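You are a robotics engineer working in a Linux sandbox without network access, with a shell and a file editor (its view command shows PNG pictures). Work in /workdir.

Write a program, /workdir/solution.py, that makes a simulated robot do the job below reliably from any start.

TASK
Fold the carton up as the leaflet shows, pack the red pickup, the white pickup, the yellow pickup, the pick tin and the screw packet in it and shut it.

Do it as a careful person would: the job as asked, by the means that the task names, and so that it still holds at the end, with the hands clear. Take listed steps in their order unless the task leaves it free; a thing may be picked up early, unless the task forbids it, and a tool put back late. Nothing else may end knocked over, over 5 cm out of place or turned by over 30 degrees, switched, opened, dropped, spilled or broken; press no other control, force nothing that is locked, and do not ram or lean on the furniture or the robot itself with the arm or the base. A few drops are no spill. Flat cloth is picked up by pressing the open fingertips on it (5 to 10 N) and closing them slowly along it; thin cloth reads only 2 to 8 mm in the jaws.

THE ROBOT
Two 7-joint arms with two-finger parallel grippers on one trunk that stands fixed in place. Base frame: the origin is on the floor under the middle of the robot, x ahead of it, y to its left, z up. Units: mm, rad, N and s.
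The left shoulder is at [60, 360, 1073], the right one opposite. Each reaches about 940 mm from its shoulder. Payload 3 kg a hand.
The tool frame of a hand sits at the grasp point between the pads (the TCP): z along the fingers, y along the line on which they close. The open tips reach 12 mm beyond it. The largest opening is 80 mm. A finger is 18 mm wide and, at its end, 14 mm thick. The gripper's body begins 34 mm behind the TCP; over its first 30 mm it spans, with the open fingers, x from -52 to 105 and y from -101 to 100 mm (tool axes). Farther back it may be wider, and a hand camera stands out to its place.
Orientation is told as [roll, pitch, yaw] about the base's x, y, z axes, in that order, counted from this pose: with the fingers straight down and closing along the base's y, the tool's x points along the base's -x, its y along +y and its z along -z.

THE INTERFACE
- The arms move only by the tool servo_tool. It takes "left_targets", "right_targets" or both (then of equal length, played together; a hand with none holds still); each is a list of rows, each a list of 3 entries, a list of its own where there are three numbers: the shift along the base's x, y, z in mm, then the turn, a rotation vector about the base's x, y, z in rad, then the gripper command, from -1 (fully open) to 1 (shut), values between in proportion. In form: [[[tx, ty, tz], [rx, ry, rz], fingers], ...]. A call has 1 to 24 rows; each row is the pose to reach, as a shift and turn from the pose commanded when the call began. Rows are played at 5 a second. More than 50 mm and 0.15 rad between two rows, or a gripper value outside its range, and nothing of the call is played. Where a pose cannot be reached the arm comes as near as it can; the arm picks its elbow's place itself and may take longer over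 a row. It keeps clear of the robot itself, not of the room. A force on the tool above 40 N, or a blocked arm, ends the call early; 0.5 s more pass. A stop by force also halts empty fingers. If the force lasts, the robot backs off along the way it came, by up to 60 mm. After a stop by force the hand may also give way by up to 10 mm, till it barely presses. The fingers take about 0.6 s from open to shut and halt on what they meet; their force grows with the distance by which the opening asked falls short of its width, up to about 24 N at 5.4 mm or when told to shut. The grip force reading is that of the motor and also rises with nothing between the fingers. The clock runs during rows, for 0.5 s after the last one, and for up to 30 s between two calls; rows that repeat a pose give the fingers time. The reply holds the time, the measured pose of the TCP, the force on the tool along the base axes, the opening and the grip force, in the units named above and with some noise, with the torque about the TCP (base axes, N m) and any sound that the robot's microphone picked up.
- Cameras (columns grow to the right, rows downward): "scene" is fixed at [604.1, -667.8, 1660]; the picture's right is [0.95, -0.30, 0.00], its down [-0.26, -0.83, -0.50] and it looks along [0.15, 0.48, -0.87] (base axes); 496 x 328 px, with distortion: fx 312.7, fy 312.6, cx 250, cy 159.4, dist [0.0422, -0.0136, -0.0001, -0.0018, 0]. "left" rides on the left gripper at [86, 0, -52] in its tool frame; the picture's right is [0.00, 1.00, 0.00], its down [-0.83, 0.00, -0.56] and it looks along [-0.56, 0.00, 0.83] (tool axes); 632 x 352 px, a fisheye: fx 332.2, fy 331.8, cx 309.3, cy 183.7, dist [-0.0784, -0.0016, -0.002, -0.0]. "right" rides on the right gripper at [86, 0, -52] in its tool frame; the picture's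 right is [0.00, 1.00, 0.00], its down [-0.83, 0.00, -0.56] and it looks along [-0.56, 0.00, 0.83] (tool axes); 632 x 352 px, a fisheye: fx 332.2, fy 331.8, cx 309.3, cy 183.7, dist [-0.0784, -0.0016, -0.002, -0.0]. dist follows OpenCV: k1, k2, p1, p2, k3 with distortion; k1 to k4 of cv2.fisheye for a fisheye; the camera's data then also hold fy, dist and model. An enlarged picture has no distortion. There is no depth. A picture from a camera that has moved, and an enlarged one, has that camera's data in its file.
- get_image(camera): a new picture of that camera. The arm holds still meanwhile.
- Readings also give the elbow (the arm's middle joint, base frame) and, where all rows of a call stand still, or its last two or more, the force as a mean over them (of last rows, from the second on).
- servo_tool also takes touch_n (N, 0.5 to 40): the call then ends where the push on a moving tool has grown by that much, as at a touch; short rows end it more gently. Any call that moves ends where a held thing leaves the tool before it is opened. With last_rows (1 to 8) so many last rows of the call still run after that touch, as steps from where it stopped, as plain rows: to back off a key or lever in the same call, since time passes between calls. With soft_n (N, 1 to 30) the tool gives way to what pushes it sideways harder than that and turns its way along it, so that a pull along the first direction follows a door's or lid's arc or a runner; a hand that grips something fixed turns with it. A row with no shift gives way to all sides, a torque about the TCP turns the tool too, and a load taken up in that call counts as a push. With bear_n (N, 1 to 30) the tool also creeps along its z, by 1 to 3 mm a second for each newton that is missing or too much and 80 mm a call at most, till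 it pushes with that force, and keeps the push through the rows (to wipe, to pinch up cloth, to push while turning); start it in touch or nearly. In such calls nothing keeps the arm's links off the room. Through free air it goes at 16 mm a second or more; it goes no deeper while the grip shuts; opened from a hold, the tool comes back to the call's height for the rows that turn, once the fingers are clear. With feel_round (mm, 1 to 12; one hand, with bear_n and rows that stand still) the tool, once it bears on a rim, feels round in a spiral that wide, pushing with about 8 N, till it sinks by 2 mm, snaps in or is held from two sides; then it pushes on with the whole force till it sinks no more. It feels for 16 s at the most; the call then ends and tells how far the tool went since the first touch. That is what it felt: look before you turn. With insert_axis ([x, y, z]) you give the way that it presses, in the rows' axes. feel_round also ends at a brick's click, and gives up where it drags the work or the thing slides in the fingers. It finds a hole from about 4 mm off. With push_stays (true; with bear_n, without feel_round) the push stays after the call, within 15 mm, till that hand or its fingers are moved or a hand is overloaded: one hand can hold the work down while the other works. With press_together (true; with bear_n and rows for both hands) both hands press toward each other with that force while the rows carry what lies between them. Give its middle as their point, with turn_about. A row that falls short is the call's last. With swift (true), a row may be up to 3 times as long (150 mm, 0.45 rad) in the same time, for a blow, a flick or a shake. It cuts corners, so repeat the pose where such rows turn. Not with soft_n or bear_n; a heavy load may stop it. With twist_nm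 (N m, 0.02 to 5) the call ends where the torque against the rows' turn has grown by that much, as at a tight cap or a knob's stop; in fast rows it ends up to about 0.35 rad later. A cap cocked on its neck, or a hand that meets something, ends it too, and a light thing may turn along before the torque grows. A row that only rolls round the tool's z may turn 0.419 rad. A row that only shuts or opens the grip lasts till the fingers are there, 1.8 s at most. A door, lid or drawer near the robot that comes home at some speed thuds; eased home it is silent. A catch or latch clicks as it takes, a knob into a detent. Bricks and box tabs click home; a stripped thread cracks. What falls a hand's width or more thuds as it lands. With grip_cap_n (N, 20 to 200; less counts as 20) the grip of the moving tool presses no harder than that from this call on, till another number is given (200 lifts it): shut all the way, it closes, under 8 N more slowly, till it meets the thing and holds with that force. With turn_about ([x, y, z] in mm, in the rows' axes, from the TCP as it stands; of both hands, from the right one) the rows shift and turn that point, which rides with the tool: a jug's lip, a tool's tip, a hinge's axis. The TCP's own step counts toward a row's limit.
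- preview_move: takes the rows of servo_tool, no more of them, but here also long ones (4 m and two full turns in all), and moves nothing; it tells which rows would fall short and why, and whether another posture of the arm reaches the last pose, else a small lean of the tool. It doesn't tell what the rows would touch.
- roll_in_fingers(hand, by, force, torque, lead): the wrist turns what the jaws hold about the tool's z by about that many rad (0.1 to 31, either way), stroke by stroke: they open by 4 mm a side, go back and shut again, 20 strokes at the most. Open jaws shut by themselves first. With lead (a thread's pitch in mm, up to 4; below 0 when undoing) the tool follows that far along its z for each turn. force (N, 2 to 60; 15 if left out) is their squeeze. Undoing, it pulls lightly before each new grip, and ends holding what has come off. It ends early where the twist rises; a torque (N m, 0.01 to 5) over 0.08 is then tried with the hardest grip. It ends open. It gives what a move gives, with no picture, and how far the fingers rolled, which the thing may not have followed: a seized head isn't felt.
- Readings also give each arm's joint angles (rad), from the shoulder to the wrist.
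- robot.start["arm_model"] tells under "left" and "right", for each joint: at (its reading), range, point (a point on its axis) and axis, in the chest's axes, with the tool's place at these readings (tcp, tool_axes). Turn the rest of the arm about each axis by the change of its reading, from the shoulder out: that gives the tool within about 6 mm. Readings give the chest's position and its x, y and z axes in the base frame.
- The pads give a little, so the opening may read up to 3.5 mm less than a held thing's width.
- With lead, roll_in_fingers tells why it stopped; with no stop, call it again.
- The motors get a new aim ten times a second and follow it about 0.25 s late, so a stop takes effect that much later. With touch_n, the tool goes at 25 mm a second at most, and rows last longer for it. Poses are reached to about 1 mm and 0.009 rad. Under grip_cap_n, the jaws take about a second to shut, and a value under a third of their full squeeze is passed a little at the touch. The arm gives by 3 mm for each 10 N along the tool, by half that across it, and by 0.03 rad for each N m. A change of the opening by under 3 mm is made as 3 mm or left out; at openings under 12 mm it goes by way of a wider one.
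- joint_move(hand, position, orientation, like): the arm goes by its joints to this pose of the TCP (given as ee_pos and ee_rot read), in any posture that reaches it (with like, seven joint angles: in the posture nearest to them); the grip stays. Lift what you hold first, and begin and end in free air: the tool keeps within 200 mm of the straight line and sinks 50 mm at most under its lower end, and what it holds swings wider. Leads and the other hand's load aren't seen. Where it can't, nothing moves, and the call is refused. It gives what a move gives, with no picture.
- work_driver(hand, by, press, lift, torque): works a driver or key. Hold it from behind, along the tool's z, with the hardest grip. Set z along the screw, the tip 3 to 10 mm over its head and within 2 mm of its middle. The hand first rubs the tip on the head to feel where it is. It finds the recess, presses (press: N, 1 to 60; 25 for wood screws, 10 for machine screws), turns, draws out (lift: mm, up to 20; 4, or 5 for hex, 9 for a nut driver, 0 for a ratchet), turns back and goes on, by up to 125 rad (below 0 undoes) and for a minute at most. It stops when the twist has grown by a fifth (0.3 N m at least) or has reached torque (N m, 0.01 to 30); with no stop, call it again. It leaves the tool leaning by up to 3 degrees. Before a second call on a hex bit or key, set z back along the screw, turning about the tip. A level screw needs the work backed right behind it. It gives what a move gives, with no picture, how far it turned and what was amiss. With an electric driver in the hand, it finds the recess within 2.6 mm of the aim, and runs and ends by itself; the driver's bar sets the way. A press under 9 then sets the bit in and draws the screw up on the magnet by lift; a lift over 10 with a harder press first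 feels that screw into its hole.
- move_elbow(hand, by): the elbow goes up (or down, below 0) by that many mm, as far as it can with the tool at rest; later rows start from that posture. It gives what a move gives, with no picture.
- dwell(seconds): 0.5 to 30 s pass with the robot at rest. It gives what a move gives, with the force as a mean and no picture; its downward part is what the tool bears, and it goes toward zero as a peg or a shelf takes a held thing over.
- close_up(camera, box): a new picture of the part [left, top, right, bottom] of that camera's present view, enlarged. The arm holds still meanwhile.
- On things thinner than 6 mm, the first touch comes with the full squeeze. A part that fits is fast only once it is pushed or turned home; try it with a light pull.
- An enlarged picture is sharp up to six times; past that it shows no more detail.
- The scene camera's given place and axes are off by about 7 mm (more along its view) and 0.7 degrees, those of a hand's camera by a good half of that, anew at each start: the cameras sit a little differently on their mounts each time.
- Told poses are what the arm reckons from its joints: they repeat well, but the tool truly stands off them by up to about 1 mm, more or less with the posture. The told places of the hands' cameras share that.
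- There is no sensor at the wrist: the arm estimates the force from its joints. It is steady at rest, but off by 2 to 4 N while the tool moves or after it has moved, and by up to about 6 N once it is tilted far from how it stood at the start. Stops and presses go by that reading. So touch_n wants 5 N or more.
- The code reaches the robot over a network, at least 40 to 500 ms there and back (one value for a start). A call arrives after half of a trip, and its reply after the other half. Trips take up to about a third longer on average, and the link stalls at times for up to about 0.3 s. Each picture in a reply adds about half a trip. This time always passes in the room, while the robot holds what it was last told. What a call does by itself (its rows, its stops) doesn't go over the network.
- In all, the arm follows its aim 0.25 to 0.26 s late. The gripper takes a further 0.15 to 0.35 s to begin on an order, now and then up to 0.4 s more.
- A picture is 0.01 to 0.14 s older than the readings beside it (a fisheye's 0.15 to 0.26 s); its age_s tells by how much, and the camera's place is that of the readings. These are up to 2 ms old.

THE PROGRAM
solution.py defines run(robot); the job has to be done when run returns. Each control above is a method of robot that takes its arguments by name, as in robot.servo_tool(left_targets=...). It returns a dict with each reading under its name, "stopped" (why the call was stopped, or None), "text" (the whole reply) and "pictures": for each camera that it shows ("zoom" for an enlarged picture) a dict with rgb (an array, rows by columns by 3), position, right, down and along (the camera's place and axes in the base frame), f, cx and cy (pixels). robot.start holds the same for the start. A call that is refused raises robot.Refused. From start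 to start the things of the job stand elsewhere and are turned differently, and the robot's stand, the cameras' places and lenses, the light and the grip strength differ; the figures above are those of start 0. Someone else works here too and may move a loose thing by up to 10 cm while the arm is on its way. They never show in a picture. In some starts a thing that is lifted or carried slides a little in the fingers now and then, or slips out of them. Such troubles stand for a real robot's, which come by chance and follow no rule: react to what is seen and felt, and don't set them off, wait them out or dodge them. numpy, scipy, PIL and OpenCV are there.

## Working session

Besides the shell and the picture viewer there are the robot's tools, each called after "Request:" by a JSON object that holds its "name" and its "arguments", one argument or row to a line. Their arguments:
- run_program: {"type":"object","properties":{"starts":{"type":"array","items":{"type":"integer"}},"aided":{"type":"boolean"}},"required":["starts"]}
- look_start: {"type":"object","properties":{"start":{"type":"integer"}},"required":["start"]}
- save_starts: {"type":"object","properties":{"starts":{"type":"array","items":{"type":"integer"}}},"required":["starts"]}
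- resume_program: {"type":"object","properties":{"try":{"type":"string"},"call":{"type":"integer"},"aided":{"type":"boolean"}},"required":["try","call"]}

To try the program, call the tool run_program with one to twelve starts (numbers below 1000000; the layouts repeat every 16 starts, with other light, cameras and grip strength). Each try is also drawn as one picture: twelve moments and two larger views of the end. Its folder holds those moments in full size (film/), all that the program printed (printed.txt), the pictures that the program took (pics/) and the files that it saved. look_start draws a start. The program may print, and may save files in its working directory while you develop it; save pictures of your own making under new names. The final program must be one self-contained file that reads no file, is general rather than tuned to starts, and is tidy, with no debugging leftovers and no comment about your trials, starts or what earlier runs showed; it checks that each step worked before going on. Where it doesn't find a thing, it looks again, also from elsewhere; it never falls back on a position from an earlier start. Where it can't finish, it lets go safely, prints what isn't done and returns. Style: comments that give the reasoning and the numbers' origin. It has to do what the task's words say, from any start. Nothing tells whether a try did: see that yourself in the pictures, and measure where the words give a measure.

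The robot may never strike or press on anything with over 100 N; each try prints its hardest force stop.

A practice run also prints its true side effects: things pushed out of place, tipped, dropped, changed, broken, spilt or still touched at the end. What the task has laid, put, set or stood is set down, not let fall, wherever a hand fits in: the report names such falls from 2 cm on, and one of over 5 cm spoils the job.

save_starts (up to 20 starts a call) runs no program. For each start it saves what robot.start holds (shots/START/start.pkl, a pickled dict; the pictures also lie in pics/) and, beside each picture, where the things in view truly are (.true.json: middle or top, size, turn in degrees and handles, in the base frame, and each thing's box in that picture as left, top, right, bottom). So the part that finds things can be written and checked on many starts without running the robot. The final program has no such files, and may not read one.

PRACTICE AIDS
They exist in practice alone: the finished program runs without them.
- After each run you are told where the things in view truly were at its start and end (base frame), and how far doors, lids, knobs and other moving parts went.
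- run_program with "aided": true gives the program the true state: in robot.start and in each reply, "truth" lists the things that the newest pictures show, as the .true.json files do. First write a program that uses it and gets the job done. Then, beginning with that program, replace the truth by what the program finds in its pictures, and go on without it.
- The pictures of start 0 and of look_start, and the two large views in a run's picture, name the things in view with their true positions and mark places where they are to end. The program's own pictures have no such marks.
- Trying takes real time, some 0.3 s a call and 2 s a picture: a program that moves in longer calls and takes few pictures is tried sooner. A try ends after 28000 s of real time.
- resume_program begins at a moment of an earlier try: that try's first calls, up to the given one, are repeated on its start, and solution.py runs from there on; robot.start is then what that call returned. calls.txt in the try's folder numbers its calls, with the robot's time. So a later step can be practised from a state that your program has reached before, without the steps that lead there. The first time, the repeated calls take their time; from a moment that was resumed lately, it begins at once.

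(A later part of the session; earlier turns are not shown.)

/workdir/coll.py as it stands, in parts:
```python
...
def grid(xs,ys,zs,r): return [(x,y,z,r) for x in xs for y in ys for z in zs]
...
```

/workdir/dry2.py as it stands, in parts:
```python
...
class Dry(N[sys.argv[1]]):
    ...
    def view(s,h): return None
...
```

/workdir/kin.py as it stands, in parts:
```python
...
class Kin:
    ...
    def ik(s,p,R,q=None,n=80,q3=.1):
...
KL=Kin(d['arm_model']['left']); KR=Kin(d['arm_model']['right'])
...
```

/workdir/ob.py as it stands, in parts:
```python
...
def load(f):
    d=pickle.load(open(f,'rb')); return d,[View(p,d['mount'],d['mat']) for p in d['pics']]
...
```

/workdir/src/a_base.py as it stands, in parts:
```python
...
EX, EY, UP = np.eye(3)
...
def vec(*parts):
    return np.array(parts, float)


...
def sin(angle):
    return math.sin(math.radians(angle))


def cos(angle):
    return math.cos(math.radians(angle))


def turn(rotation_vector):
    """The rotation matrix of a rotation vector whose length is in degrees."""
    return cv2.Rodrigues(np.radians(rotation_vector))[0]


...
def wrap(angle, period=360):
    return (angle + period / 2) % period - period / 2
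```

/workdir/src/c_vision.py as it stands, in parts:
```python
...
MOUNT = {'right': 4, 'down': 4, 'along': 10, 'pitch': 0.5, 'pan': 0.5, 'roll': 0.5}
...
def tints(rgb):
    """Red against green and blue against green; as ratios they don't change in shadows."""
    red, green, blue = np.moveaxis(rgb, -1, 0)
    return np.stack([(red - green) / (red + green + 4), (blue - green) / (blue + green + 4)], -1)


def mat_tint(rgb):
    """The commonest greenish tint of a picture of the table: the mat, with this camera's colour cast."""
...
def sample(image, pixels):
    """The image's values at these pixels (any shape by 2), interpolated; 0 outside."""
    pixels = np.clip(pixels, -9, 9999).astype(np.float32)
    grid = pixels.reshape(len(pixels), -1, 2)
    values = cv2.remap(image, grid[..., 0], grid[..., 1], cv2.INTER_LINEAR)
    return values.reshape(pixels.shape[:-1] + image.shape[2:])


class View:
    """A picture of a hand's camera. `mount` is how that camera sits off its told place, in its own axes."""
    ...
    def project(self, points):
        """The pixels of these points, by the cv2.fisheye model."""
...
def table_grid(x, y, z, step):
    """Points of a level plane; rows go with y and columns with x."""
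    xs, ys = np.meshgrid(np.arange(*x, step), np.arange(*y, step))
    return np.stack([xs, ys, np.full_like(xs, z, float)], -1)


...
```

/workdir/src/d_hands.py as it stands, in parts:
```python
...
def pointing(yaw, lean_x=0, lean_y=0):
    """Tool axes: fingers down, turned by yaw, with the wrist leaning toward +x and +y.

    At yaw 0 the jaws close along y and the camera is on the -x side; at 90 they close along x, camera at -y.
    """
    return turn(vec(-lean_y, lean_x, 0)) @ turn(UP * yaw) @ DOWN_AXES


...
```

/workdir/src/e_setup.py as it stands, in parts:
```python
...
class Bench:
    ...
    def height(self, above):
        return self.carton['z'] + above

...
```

```bash
cd /workdir; cat > it.py <<'E'
import glob,pickle,json,numpy as np,cv2,sys
src=''.join(open(f).read() for f in sorted(glob.glob('/workdir/src/[a-w]_*.py'))); exec(compile(src,'sol','exec'))
def data(shots=True):
    for f in sorted(glob.glob('/workdir/runs/*/it*.pkl')):
        d=pickle.load(open(f,'rb')); yield f[14:-4],View(d['pic'],d['mount'],d['mat']),d['truth']
    if shots:
      for f in sorted(glob.glob('/workdir/shots/*/start.pkl')):
        S=pickle.load(open(f,'rb')); p=S['pictures']['left']; T=json.load(open(glob.glob(f[:-9]+'pics/*scene*.true.json')[0])); T=T if isinstance(T,list) else T['things']
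        try: m=mat_tint(p['rgb'])
        except Trouble: continue
        yield f[9:-10],View(p,dict.fromkeys(MOUNT,0.),m),{t['name']:t for t in T}
NAMES=['red pickup','white pickup','yellow pickup','pick tin','screw packet']
E
python - <<'E'
exec(open('/workdir/it.py').read())
tiles=[]
for n,v,T in data(False):
    c=np.mean([T[k]['centre'] for k in NAMES],0)
    g=table_grid((c[0]-190,c[0]+190),(c[1]-130,c[1]+130),760,1.0)
    im=sample(v.picture['rgb'],v.project(g))[::-1].copy(); cv2.putText(im,n,(2,12),0,.4,(255,255,255)); tiles.append(im[:260,:380])
im=np.vstack([np.hstack(tiles[i:i+3]) for i in range(0,12,3)]); cv2.imwrite('v/a.png',im[...,::-1])
E
```

```text
(no output)
```

View /workdir/v/a.png

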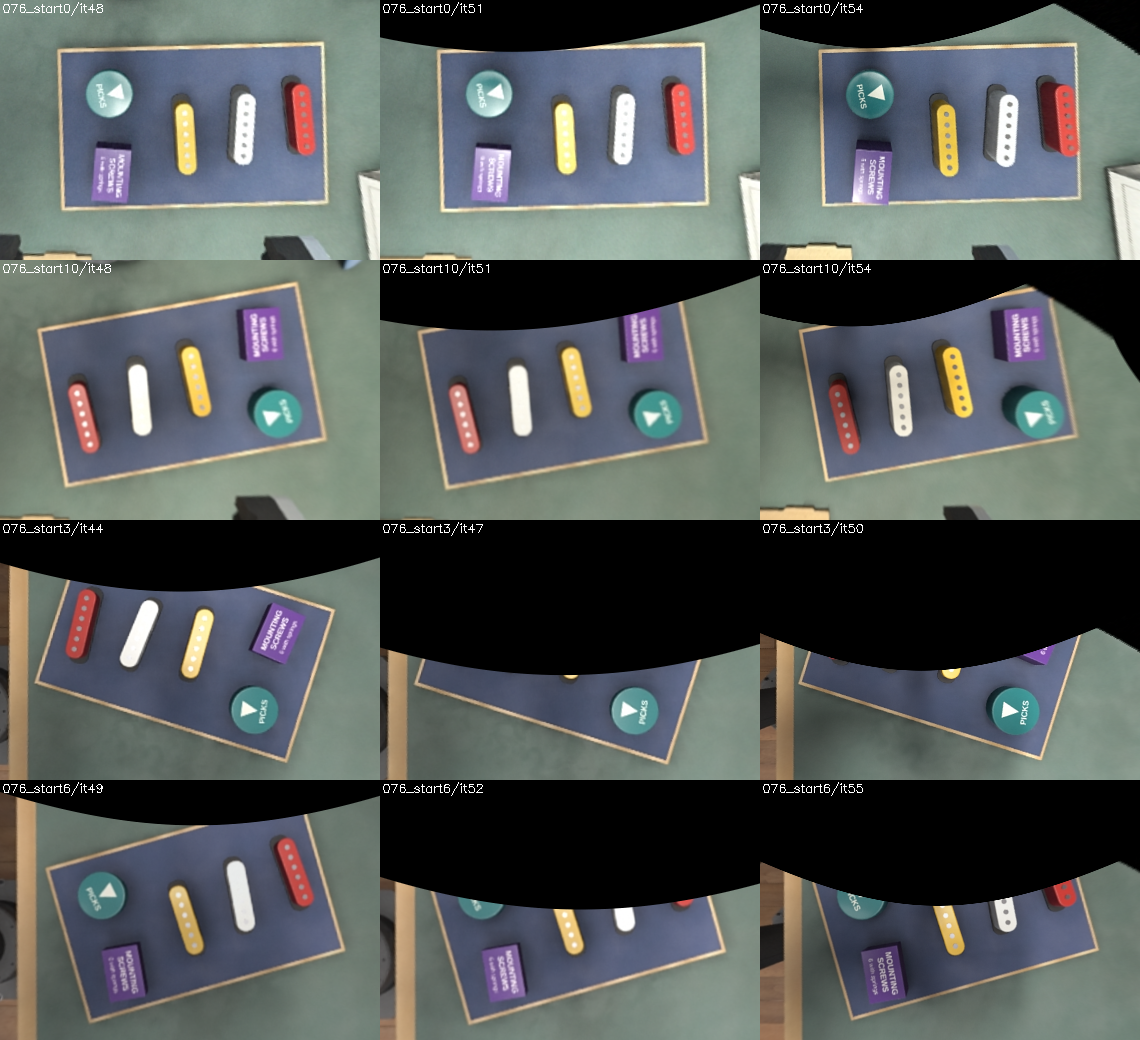

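```bash
cd /workdir; python - <<'E'
exec(open('/workdir/it.py').read())
import matplotlib; matplotlib.use('Agg'); import matplotlib.pyplot as plt
fig,ax=plt.subplots(1,2,figsize=(14,7))
col=dict(zip(NAMES,['r','k','y','c','m']))
for n,v,T in data():
    rgb=v.rgb; m=(tints(rgb)-v.tint)[100,100]; ratio=(1+m)/(1-m)   # R/G,B/G of mat
    gain=vec(0.82/ratio[0],1,0.92/ratio[1]); w=rgb*gain
    mat=np.linalg.norm(v.tint,axis=-1)<.03; L=np.median(w[mat].mean(1))
    def put(P,c):
        px=v.project(P); ok=sample(v.valid,px)>.99
        q=sample(w.astype(np.float32),px)[ok]
        if len(q)<10: return
        a=(q[:,0]-q[:,1])/q.max(1); b=(q[:,2]-(q[:,0]+q[:,1])/2)/q.max(1); i=np.random.choice(len(q),12)
        ax[0].plot(a[i],b[i],'.',color=c,ms=2); ax[1].plot(np.hypot(a,b)[i],q.min(1)[i]/L,'.',color=c,ms=2)
    for k in NAMES:
        t=T[k]; s=t['size']; P=table_grid((-s[0]*.33,s[0]*.33),(-s[1]*.3,s[1]*.3),8,2.)@turn(UP*t['yaw']).T+t['centre']; put(P,col[k])
    if n[0]=='0':
        c=T['carton']; put(table_grid((-60,60),(-150,-60),2,6.)@turn(UP*c['yaw']).T+c['centre'],'orange')
        c=(vec(*T['yellow pickup']['centre'])+T['white pickup']['centre'])/2; put(table_grid((-6,6),(-20,20),-8,2.)+c,'b')
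    else: print(ratio.round(2),round(L),end='; ')
ax[0].grid(); ax[1].grid(); plt.tight_layout(); plt.savefig('v/a.png',dpi=75)
E
```

```text
Traceback (most recent call last):
  File "<stdin>", line 2, in <module>
ModuleNotFoundError: No module named 'matplotlib'
```

View /workdir/v/a.png

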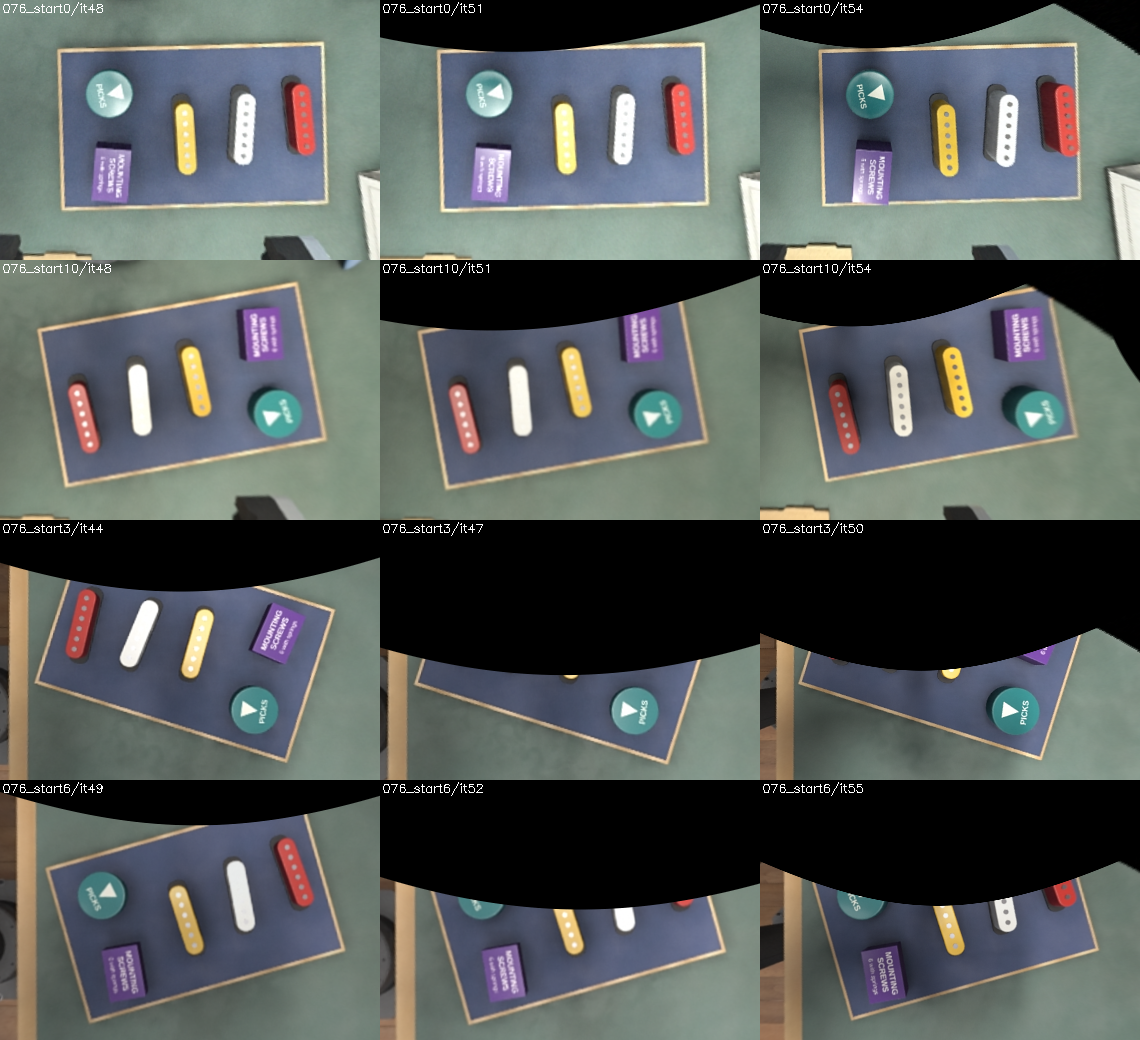

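```bash
cd /workdir; python - <<'E'
exec(open('/workdir/it.py').read())
from collections import defaultdict
D=defaultdict(list); RR=[]
for n,v,T in data():
    rgb=v.rgb; m=(tints(rgb)-v.tint)[100,100]; ratio=(1+m)/(1-m)   # R/G,B/G of mat
    gain=vec(0.82/ratio[0],1,0.92/ratio[1]); w=(rgb*gain).astype(np.float32); RR.append(ratio)
    mat=np.linalg.norm(v.tint,axis=-1)<.03; L=np.median(w[mat].max(1)); hsv=cv2.cvtColor(w/L,cv2.COLOR_RGB2HSV)
    def put(P,c):
        px=v.project(P); ok=sample(v.valid,px)>.99
        q=sample(w,px)[ok]
        if len(q)<10: return
        q=cv2.cvtColor((np.median(q,0)/L)[None,None].astype(np.float32),cv2.COLOR_RGB2HSV)[0,0]
        if c=='red pickup': q[0]=wrap(q[0])
        D[c].append(q)
    for k in NAMES:
        t=T[k]; s=t['size']; P=table_grid((-s[0]*.33,s[0]*.33),(-s[1]*.33,s[1]*.33),8,1.)@turn(UP*t['yaw']).T+t['centre']; put(P,k)
    if n[0]=='0':
        c=T['carton']; put(table_grid((-60,60),(-150,-60),2,6.)@turn(UP*c['yaw']).T+c['centre'],'card')
    c=(vec(*T['yellow pickup']['centre'])+T['white pickup']['centre'])/2; put(table_grid((-6,6),(-20,20),-8,2.)+c,'board')
print(np.percentile(RR,[0,50,100],axis=0).round(2).T)
for k,q in D.items(): print(k,len(q),*[np.percentile(np.array(q)[:,i],[0,10,50,90,100]).round(2) for i in range(3)])
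E
```

```text
[[0.84 0.9  1.  ]
 [0.88 0.93 1.04]]
red pickup 25 [ 1.18  2.55  3.39  9.27 13.29] [0.3  0.4  0.59 0.63 0.67] [0.78 1.   1.42 1.57 1.73]
white pickup 26 [129.23 139.8  161.95 184.96 196.65] [0.05 0.06 0.09 0.17 0.17] [1.25 1.31 1.78 2.04 2.26]
yellow pickup 26 [48.4  49.28 55.62 73.35 79.1 ] [0.27 0.42 0.53 0.63 0.64] [1.21 1.24 1.61 1.84 2.04]
pick tin 28 [165.6  167.81 178.84 179.61 180.53] [0.21 0.38 0.5  0.56 0.59] [0.84 0.95 1.09 1.28 1.44]
screw packet 27 [244.21 249.3  257.71 262.06 265.76] [0.17 0.21 0.27 0.33 0.46] [0.95 1.03 1.43 1.57 1.6 ]
card 12 [42.92 43.07 44.1  48.28 52.59] [0.26 0.26 0.3  0.31 0.31] [1.22 1.32 1.49 1.6  1.65]
board 26 [ 64.5  179.51 216.76 218.59 219.01] [0.18 0.21 0.3  0.32 0.52] [0.57 0.69 0.79 0.99 1.26]
```

```bash
cd /workdir; python - <<'E'
exec(open('/workdir/it.py').read())
import kin
for i in (1,2,3,10):
    T=json.load(open(glob.glob(f'shots/{i}/pics/*scene*.true.json')[0])); T=T if isinstance(T,list) else T['things']
    print([t for t in T if t['name'].startswith('pac')],[t['name'] for t in T if not t['name'].startswith('carton')][5:])
print(kin.KL.rng.round(2).tolist())
for lean in (0,8,15,22,30,38,45,55):
  out=[]
  for yawoff in (0,-180):
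    az=-17; dv=vec(cos(az),sin(az),0); R=pointing(az+yawoff,-lean*dv[0],-lean*dv[1]); q=vec(.3,.7,0,1.8,0,.7,-math.radians(az-az-yawoff)); best=0
    for r in range(700,960,3):
        q,e=kin.KL.ik(vec(60,360,765)+r*dv,R,q)
        if e<.6: best=r; qq=q
        if e<.6 and q[3]>.6: safe=r
    out+=[best,safe,qq.round(1)]
  print(lean,*out)
E
```

```text
[{'name': 'packing board', 'centre': [769.0, 92.0, 744.0], 'size': [170.0, 280.0, 9.0], 'yaw': -88.0, 'tilt': 0, 'foot_top_z': [740.0, 749.0], 'box': [195, 117, 269, 154]}] ['grey t-shirt', 'packing board']
[{'name': 'packing board', 'centre': [715.0, 204.0, 744.0], 'size': [170.0, 280.0, 9.0], 'yaw': 86.0, 'tilt': 0, 'foot_top_z': [740.0, 749.0], 'box': [63, 203, 230, 331]}] ['grey t-shirt', 'packing board']
[{'name': 'packing board', 'centre': [722.0, 209.0, 744.0], 'size': [170.0, 280.0, 9.0], 'yaw': 73.0, 'tilt': 0, 'foot_top_z': [740.0, 749.0], 'box': [162, 194, 292, 318]}] ['packing board', 'grey t-shirt']
[{'name': 'packing board', 'centre': [795.0, 118.0, 744.0], 'size': [170.0, 280.0, 9.0], 'yaw': 101.0, 'tilt': 0, 'foot_top_z': [740.0, 749.0], 'box': [164, 92, 235, 148]}] ['grey t-shirt', 'packing board']
[[-2.86, 2.86], [-1.73, 1.73], [-2.86, 2.86], [0.1, 3.04], [-2.86, 2.86], [-0.58, 3.12], [-3.65, 2.08]]
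0 799 796 [ 0.3  1.4  0.1  0.6 -0.1  1.2  0. ] 799 796 [ 0.3  1.4  0.1  0.6 -0.1  1.2 -3.1]
8 826 823 [ 0.3  1.4  0.1  0.5 -0.1  1.   0. ] 826 823 [ 0.3  1.4  0.1  0.5 -0.1  1.  -3.1]
15 844 844 [ 0.3  1.4  0.1  0.6 -0.1  0.8  0. ] 844 844 [ 0.3  1.4  0.1  0.6 -0.1  0.8 -3.1]
22 862 859 [ 0.3  1.5  0.1  0.6 -0.1  0.7  0. ] 862 859 [ 0.3  1.5  0.1  0.6 -0.1  0.7 -3.1]
30 877 874 [ 0.3  1.5  0.1  0.6 -0.1  0.5  0. ] 877 874 [ 0.3  1.5  0.1  0.6 -0.1  0.5 -3.1]
38 886 886 [ 0.3  1.5  0.1  0.6 -0.2  0.3  0.1] 886 886 [ 0.3  1.5  0.1  0.6 -0.2  0.4 -3.1]
45 892 889 [ 0.3  1.6  0.1  0.5 -0.2  0.2  0.1] 892 889 [ 0.3  1.6  0.1  0.5 -0.2  0.2 -3.1]
55 889 886 [ 0.2  1.6  0.1  0.5 -0.4 -0.   0.2] 889 886 [ 0.2  1.6  0.1  0.5 -0.4  0.  -2.9]
```

```bash
cd /workdir; cat > src/h_pack.py <<'E'


# ---------------------------------------------------------------- the things to pack

class Thing:
    """Its colour (hue, leeway, least saturation; None for white), its top's size, and how it is set in the tray."""

    def __init__(self, name, colour, length, width, slot, angles=(-90, 0, 0)):
        self.name, self.colour, self.length, self.width = name, colour, length, width
        self.slot, self.angles = slot, angles
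        self.round = length == width

    def likeness(self, hsv):
        hue, saturation, value = np.moveaxis(hsv, -1, 0)
        if self.colour is None:
            whiteness = value * (1 - saturation)
            return (saturation < 0.2) & (whiteness > 1.3 * np.median(whiteness[value > 0]))
        middle, leeway, least = self.colour     # glare pales a colour but leaves its hue
        return (abs(wrap(hue - middle)) < leeway) & (saturation > least)

    def beyond(self, points, yaw):
        """How far these points, counted from its middle, lie outside its top when it is turned by yaw."""
        x, y, _ = np.moveaxis(abs(points @ turn(UP * yaw)), -1, 0)
        if self.round:
            return np.hypot(x, y) - self.width / 2
        return np.maximum(x - self.length / 2, y - self.width / 2)


# The slots leave a finger's room beside each thing, and keep clear of where the wings and the flap come down.
# The tin's is the farthest from the left shoulder, so there the hand leans toward that.
THINGS = [Thing('red pickup', (3, 15, 0.25), 70, 17.5, (-52, 24)),
          Thing('white pickup', None, 70, 17.5, (-12, 24)),
          Thing('yellow pickup', (52, 12, 0.38), 70, 17.5, (28, 24)),
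          Thing('pick tin', (178, 20, 0.18), 47, 47, (20, -48), (-50, -9, 11)),
          Thing('screw packet', (268, 24, 0.15), 52, 36, (-47, -47))]
THING_HEIGHT = 16.5
BOARD = 9.0             # the board that they lie on
MAT_TINT = (-0.05, -0.035)      # as it reads when white things read white


def find_thing(view, thing, middle, reach):
    """Look for a thing up to `reach` round this point, at its height. Returns its place and turn, or None."""
    step = 1.5
    grid = table_grid((-reach - 51, reach + 52), (-reach - 51, reach + 52), 0, step) + middle
    pixels = view.project(grid)
    tint = np.clip(sample(view.tint, pixels) + MAT_TINT, -0.9, 0.9)
    red, blue = np.moveaxis((1 + tint) / (1 - tint), -1, 0)
    green = sample(view.rgb[..., 1], pixels) * (sample(view.valid, pixels) > 0.99)
    hsv = cv2.cvtColor(np.float32(np.stack([red * green, green, blue * green], -1)), cv2.COLOR_RGB2HSV)
    if not green.any():
        return None
    like = cv2.morphologyEx(np.uint8(thing.likeness(hsv)), cv2.MORPH_CLOSE, np.ones((5, 5)))    # over print and poles
    patch = table_grid((-51, 52), (-51, 52), 0, step)
    best, found = 0.45, None
    for yaw in [-90] if thing.round else range(-180, 0, 3):
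        beyond = thing.beyond(patch, yaw)
        inside, rim = beyond < 0, (beyond > 3) & (beyond < 12)
        pattern = np.float32(inside / inside.sum() - 1.5 * rim / rim.sum())
        scores = cv2.GaussianBlur(cv2.matchTemplate(np.float32(like), pattern, cv2.TM_CCORR), (0, 0), 1)
        _, score, _, (column, row) = cv2.minMaxLoc(scores)
        if score > best:
            best, found = score, (grid[row + len(patch) // 2, column + len(patch) // 2], yaw)
    global LAST; LAST = best
    return found
E
cat > itt.py <<'E'
exec(open('/workdir/it.py').read())
import time
for n,v,T in data(len(sys.argv)>2):
    if len(sys.argv)>1 and sys.argv[1] not in n: continue
    out=[]
    for th in THINGS:
        t=T[th.name]; c=vec(*t['centre']); t0=time.time()
        r=find_thing(v,th,vec(730,60,c[2]+5),270); vis=sample(v.valid,v.project(c[None,None]+[[[0,30,0],[0,-30,0]]])).min()>.99
        out.append((f"{r[0][0]-c[0]:3.0f} {r[0][1]-c[1]:3.0f} {0 if th.round else wrap(r[1]-t['yaw'],180):3.0f} {LAST:.2f}" if r else '      none      ')+(' ' if vis else '*'))
    print(n[:18].ljust(18),*out,sep='|')
print(time.time()-t0)
E
python itt.py '' 1
```

```text
076_start0/it48   | -3   1   3 0.86 |  0  -1   0 0.93 | -0   0  -1 0.93 |      none       | -1   0   4 0.92 
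076_start0/it51   | -3   1   0 0.88 |  0  -1   0 0.89 |      none       | -2   0   0 0.49 | -1   0   4 0.88 
076_start0/it54   | -4  -0  15 0.55 |  2  -1   0 0.93 | -0   0   2 0.94 | -0  -2   0 0.91 |  0   4  -2 0.86 
076_start10/it48  |  2   2   0 0.94 |  0   2   0 0.91 |  0   2  -1 0.89 | -2   1   0 0.88 | -2   1  -5 0.88 
076_start10/it51  |  2   2   0 0.94 |  2  -2   0 0.90 |  0   0  -1 0.90 |  0  -0   0 0.90 |  0  -4  -5 0.84*
076_start10/it54  |  2   4  -3 0.93 |  2   0   0 0.90 |  0   2  -1 0.91 | -2   1   0 0.69 |-10 -11  40 0.70*
076_start3/it44   |  2   0   1 0.93 | -1  -0  -2 0.89 |      none       | -1   0   0 0.90 | -1   0  -4 0.95 
076_start3/it47   |      none      *|      none      *|      none      *|  0   0   0 0.89 |      none      *
076_start3/it50   |      none      *|      none      *|      none      *| -2   0   0 0.90 |      none      *
076_start6/it49   | -2  -2  -2 0.94 | -2  -2   1 0.92 |      none       |  0  -2   0 0.90 | -1  -2  -1 0.94 
076_start6/it52   |      none      *|      none      *|      none      *|      none      *| -1  -2  -1 0.95 
076_start6/it55   |      none      *|      none      *|  4 -18   0 0.49*|      none      *|  0  -2  -1 0.93 
shots/0           | -4   2   9 0.57 |  4   2   0 0.92 | -2   5   2 0.84 |  2   3   0 0.71 |  2   4   4 0.91 
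shots/1           |  3  -2  12 0.52 |  6  -4   0 0.94 |  2  -4   2 0.94 |  2  -2   0 0.90 |  0  -4   4 0.77 
shots/10          | -3   2   3 0.81 |  4   0   0 0.94 |-279 204 -13 0.70 |      none       |  8   1  -5 0.65 
shots/11          |  0  -2   1 0.84 |  4  -5   1 0.95 |  2  -4   3 0.83 |  4  -4   0 0.61 | -8   2   2 0.59 
shots/12          | -6   2  -1 0.92 | -4   0  -1 0.93 |-262 132  -2 0.84 | -4   2   0 0.54 |-10   1   6 0.81 
shots/13          | -9  -8   6 0.60 | -3 -10   0 0.93 |-12  -4  -1 0.59 | -4  -8   0 0.79 | -7  -8   1 0.90 
shots/14          |  1   2   3 0.95 |  2  -1   0 0.90 | -5   4   2 0.89 | -1   1   0 0.60 | -3   0  10 0.83 
shots/15          |  2  -6  11 0.57 |  2  -9  -1 0.96 | -2  -7   1 0.96 | -6  -4   0 0.72 | -6  -8   6 0.76 
shots/2           |  3   0   0 0.95 |  5  -2   0 0.92 |  4   0  -1 0.93 |  2   1   0 0.84 |  4  -1  10 0.65 
shots/3           | -2   3  -2 0.84 |  2   2  -2 0.92 |  0   4   0 0.92 | -1   4   0 0.70 | -8  -4  86 0.60 
shots/4           | -4  -1  -2 0.51 | -5  -2   1 0.93 | -8  -0   0 0.89 | -5  -3   0 0.91 | -6  -2 -10 0.73 
shots/5           |  9  -1   0 0.52 |  8  -2   0 0.96 |-184 -78  17 0.70 |  5   1   0 0.52 | -0   0  -2 0.72 
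shots/6           |-10  -6  10 0.58 | -2  -8   1 0.94 | -6  -6   3 0.82 | -3  -7   0 0.69 | -4  -6   2 0.88 
shots/7           |  3  -4   0 0.52 |  1  -5   0 0.95 | -2  -2   2 0.92 | -3  -2   0 0.87 | -4  -4   7 0.71 
shots/8           | 12 -13  -2 0.51 |  9 -13   1 0.96 |  2 -10   3 0.79 |  2  -9   0 0.68 |  1 -10   2 0.85 
shots/9           |  0  -0   8 0.65 |  6  -3  -1 0.92 |-176 181 -11 0.77 |  2  -2   0 0.74 |  2  -1   0 0.87 
0.09707880020141602
```

```bash
cd /workdir; python - <<'E'
exec(open('/workdir/it.py').read())
tiles=[]
for n,v,T in data():
    if n not in('076_start0/it48','076_start0/it51','076_start3/it44','076_start6/it49','shots/10','shots/12','shots/5','shots/9'): continue
    row=[]
    for k in('yellow pickup','pick tin','red pickup'):
        t=T[k]; g=table_grid((-45,45),(-45,45),5,.75)+t['centre']; row.append(sample(v.picture['rgb'],v.project(g)))
        s=t['size']; P=table_grid((-s[0]*.4,s[0]*.4),(-s[1]*.35,s[1]*.35),8,1.)@turn(UP*t['yaw']).T+t['centre']; px=v.project(P)
        tint=sample(v.tint,px)+MAT_TINT; r,b=np.moveaxis((1+tint)/(1-tint),-1,0); gr=sample(v.rgb[...,1],px); h=cv2.cvtColor(np.float32(np.stack([r*gr,gr,b*gr],-1)),cv2.COLOR_RGB2HSV).reshape(-1,3)
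        if k[0]!='r': print(n,k[:4],np.percentile(h[:,0],[10,30,50,70,90]).round(),np.percentile(h[:,1],[10,30,50,70,90]).round(2),np.median(sample(v.rgb,px).reshape(-1,3),0).round(),((tints(v.rgb)-v.tint)[9,9]).round(3))
    tiles.append(np.vstack(row))
cv2.imwrite('v/a.png',np.hstack(tiles)[...,::-1])
E
```

```text
076_start0/it48 yell [41. 43. 44. 44. 46.] [0.28 0.43 0.49 0.53 0.55] [252. 227. 132.] [-0.071 -0.041]
076_start0/it48 pick [176. 179. 180. 181. 194.] [0.04 0.1  0.14 0.2  0.24] [165. 200. 197.] [-0.071 -0.041]
076_start0/it51 yell [46. 51. 52. 52. 53.] [0.18 0.3  0.33 0.37 0.43] [254. 254. 173.] [-0.071 -0.041]
076_start0/it51 pick [176. 179. 180. 181. 189.] [0.05 0.11 0.15 0.23 0.34] [162. 199. 197.] [-0.071 -0.041]
076_start3/it44 yell [38. 39. 42. 44. 47.] [0.16 0.31 0.33 0.36 0.43] [254. 238. 173.] [-0.064 -0.039]
076_start3/it44 pick [169. 180. 181. 181. 182.] [0.13 0.34 0.41 0.44 0.47] [ 77. 137. 137.] [-0.064 -0.039]
076_start6/it49 yell [36. 38. 39. 39. 39.] [0.25 0.41 0.48 0.52 0.56] [202. 171. 107.] [-0.06  -0.037]
076_start6/it49 pick [162. 179. 182. 182. 183.] [0.1  0.31 0.39 0.41 0.45] [ 71. 122. 122.] [-0.06  -0.037]
shots/10 yell [55. 55. 56. 56. 58.] [0.53 0.59 0.61 0.63 0.65] [226. 197.  86.] [-0.002 -0.007]
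shots/10 pick [158. 164. 167. 169. 170.] [0.28 0.36 0.42 0.49 0.52] [ 96. 154. 147.] [-0.002 -0.007]
shots/12 yell [ 58.  60.  63.  74. 186.] [0.11 0.24 0.43 0.53 0.56] [210. 194. 113.] [-0.002 -0.013]
shots/12 pick [160. 166. 169. 174. 187.] [0.25 0.33 0.41 0.48 0.55] [ 96. 159. 150.] [-0.002 -0.013]
shots/5 yell [52. 53. 54. 55. 56.] [0.61 0.62 0.64 0.65 0.67] [238. 205.  85.] [-0.005  0.   ]
shots/5 pick [156. 166. 169. 169. 170.] [0.27 0.46 0.56 0.58 0.59] [ 65. 138. 132.] [-0.005  0.   ]
shots/9 yell [62. 67. 69. 69. 70.] [0.46 0.48 0.49 0.5  0.52] [248. 245. 136.] [-0.006  0.012]
shots/9 pick [157. 167. 169. 170. 170.] [0.24 0.41 0.49 0.53 0.54] [102. 190. 190.] [-0.006  0.012]
```

View /workdir/v/a.png

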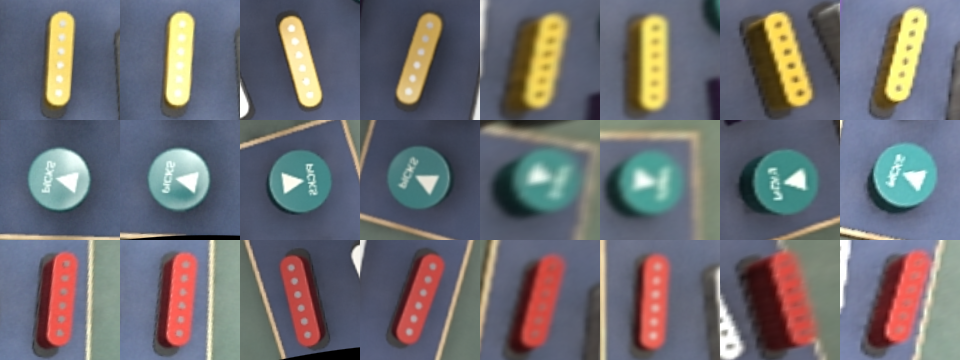

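```bash
cd /workdir; cat > src/h_pack.py <<'E'


# ---------------------------------------------------------------- the things to pack

class Thing:
    """Its hues (None: white), the size of its top, and where and with which tool angles it is set in the tray."""

    def __init__(self, name, hues, length, width, slot, angles=(-90, 0, 0)):
        self.name, self.hues, self.length, self.width = name, hues, length, width
        self.slot, self.angles = slot, angles
        self.round = length == width

    def patterns(self, patch, yaw):
        """Weights that average a top view over its top, and over a rim round that, when it is turned by yaw."""
        x, y, _ = np.moveaxis(abs(patch @ turn(UP * yaw)), -1, 0)
        past_end, past_side = x - self.length / 2, y - self.width / 2
        beyond = np.hypot(x, y) - self.width / 2 if self.round else np.maximum(past_end, past_side)
        rim = (beyond > 3) & (beyond < 12)
        # The ends weigh as much as the sides, so that a long strip such as the table's border doesn't match.
        top, ends, sides = (np.float32(part / part.sum()) for part in (beyond < 0, rim & (past_end > past_side),
                                                                       rim & (past_end <= past_side)))
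        return top, (ends + sides) / 2


# The slots leave a finger's room beside each thing, and keep clear of where the wings and the flap come down.
# The tin's is the farthest from the left shoulder, so there the hand leans toward that.
THINGS = [Thing('red pickup', (-14, 17), 70, 17.5, (-52, 24)),
          Thing('white pickup', None, 70, 17.5, (-12, 24)),
          Thing('yellow pickup', (32, 72), 70, 17.5, (28, 24)),
          Thing('pick tin', (162, 198), 47, 47, (20, -48), (-50, -9, 11)),
          Thing('screw packet', (244, 295), 52, 36, (-47, -47))]
THING_HEIGHT = 16.5
BOARD = 9.0                     # the board that they lie on is this thick
MAT_TINT = (-0.05, -0.035)      # as it reads when white things read white


def find_thing(view, thing, middle, reach):
    """Look for a thing up to `reach` round this point, at its height. Returns its place and turn, or None."""
    step, half = 1.5, 51
    patch = table_grid((-half, half + 1), (-half, half + 1), 0, step)
    grid = table_grid((-reach - half, reach + half), (-reach - half, reach + half), 0, step) + middle
    pixels = view.project(grid)
    seen = sample(view.valid, pixels) > 0.99
    if not seen.any():
        return None
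    tint = np.clip(sample(view.tint, pixels) + MAT_TINT, -0.9, 0.9)
    balanced = np.insert((1 + tint) / (1 - tint), 1, 1, -1) * (sample(view.rgb[..., 1], pixels) * seen)[..., None]
    hue, saturation, _ = cv2.split(cv2.cvtColor(np.float32(balanced), cv2.COLOR_RGB2HSV))
    pale = (saturation < 0.22) & (balanced.min(2) > 1.3 * np.median(balanced.min(2)[seen]))     # print, poles, glare
    if thing.hues is None:
        colours = [pale]
    else:       # yellow differs from card only in being stronger, so it is also looked for at a higher saturation
        fits = (hue - thing.hues[0]) % 360 < thing.hues[1] - thing.hues[0]
        colours = [fits & (saturation > least) for least in (0.17, 0.45)]
    best, found = 0.45, None
    for yaw in [-90] if thing.round else range(-180, 0, 3):
        top, rim = thing.patterns(patch, yaw)
        for colour in colours:
            scores = (cv2.matchTemplate(np.float32(colour | pale), top - 1.5 * rim, cv2.TM_CCORR)
                      * np.minimum(cv2.matchTemplate(np.float32(colour), top, cv2.TM_CCORR) / 0.3, 1))
            _, score, _, (column, row) = cv2.minMaxLoc(cv2.GaussianBlur(scores, (0, 0), 1))
            if score > best:
                best, found = score, (grid[row + len(patch) // 2, column + len(patch) // 2], yaw)
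    global LAST; LAST = best
    return found
E
python - <<'E'
s=open('/workdir/it.py').read()
s=s.replace("        try: m=mat_tint(p['rgb'])\n        except Trouble: continue\n","""        v=View(p,dict.fromkeys(MOUNT,0.),vec(0,0)); t=v.tint[(v.valid>0)&(v.tint[...,0]<-.03)&(v.tint[...,0]>-.13)&(v.tint[...,1]<.0)]; m=np.median(t,0)\n""")
open('/workdir/it.py','w').write(s)
E
python itt.py '' 1
```

```text
076_start0/it48   | -3   1   0 0.87 |  0  -1   0 0.93 | -0   0  -1 0.95 | -0   0   0 0.94 | -1   0   4 0.84 
076_start0/it51   | -3   1   0 0.90 |  0  -1   0 0.89 | -0   0  -1 0.95 | -0   0   0 0.72 | -1   0   4 0.89 
076_start0/it54   | -6  -0  12 0.68 |  2  -1   0 0.89 | -2   0   2 0.89 | -0  -2   0 0.92 | -1   0   4 0.78 
076_start10/it48  |  2   2   0 0.94 |  0   2   0 0.91 |  0   2  -1 0.95 | -2   1   0 0.92 |  0   1  -5 0.87 
076_start10/it51  |  2   2   0 0.94 |  2  -2   0 0.90 |  0   0  -1 0.95 |  0  -0   0 0.95 |  0  -4  -5 0.84*
076_start10/it54  |  2   4  -3 0.91 |  2   0   0 0.89 | -2   2   2 0.88 | -2   1   0 0.72 | -6  -8  73 0.69*
076_start3/it44   |  2   0  -2 0.94 | -1  -0   1 0.89 |  0   0   0 0.94 | -1   0   0 0.96 | -1   0  -4 0.94 
076_start3/it47   |      none      *|      none      *|-238 -256  12 0.58*|  0   0   0 0.95 |      none      *
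076_start3/it50   |      none      *|      none      *|-181 -196  33 0.50*| -2   0   0 0.94 |      none      *
076_start6/it49   | -2  -2  -2 0.95 | -2  -2   1 0.92 |  0  -2   0 0.95 |  0  -2   0 0.96 | -1  -2  -1 0.94 
076_start6/it52   |      none      *|      none      *|  2  -9   0 0.60*|      none      *| -1  -2  -1 0.95 
076_start6/it55   |      none      *|      none      *|  2  -9   0 0.68*|      none      *|  0  -2  -1 0.84 
shots/0           | -2   2   6 0.76 |  4   2   0 0.92 | -2   5   2 0.89 |  2   3   0 0.95 |  2   4   4 0.69 
shots/1           |  2  -3   6 0.76 |  6  -4   0 0.95 | -0  -2   2 0.90 |  2  -2   0 0.96 |  0  -4   4 0.74 
shots/10          | -2   2   3 0.91 |  4   0   0 0.95 | -3   3   5 0.81 |  4  -0   0 0.66 | 12   1  -5 0.63 
shots/11          |  0  -2   1 0.87 |  4  -5   1 0.95 |  0  -2   3 0.76 |  4  -4   0 0.67 | 10  -6  -4 0.64 
shots/12          | -6   2  -1 0.95 | -4   0  -1 0.93 |-10   4   1 0.88 |-10   3   0 0.89 | -4   1   6 0.68 
shots/13          | -9  -8   6 0.79 | -3 -10   0 0.93 | -6  -7   2 0.81 | -4  -6   0 0.95 | -6  -8   1 0.67 
shots/14          |  1   2   0 0.95 |  2  -1   0 0.90 | -2   1   5 0.91 | -2   1   0 0.89 | -3   0  10 0.75 
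shots/15          | -2  -6   5 0.72 |  2  -9  -1 0.96 | -4  -6   1 0.90 | -6  -4   0 0.93 | -6  -2   6 0.68 
shots/2           |  2   0   0 0.95 |  5  -2   0 0.92 |  1   0  -1 0.90 |  2   1   0 0.88 |  5  -1   1 0.67 
shots/3           | -2   3  -2 0.88 |  2   2  -2 0.91 | -2   4  -3 0.79 | -1   4   0 0.75 | -8  -4  86 0.64 
shots/4           |-12  -2  10 0.75 | -5  -2   1 0.94 |-10  -0   0 0.88 | -5  -3   0 0.95 | -8  -1 -10 0.66 
shots/5           | -9   5  -3 0.64 |  8  -2   0 0.96 | -0   2  -1 0.71 |  0   1   0 0.82 |  2  10  88 0.68 
shots/6           | -8  -6   7 0.77 | -2  -8   1 0.94 | -8  -4   3 0.89 | -4  -7   0 0.93 | -4  -6   2 0.68 
shots/7           | -6  -3   9 0.73 |  1  -5   0 0.95 | -6  -1   2 0.84 | -3  -2   0 0.93 | -4  -4   7 0.67 
shots/8           |  4 -10   7 0.74 |  9 -13   1 0.96 |  2 -10   3 0.87 |  2  -9   0 0.92 |  4   0  89 0.62 
shots/9           | -2  -0   5 0.81 |  6  -3  -1 0.91 |  0  -0   4 0.86 |  2  -2   0 0.92 |  2  -1  -6 0.73 
0.2857208251953125
```

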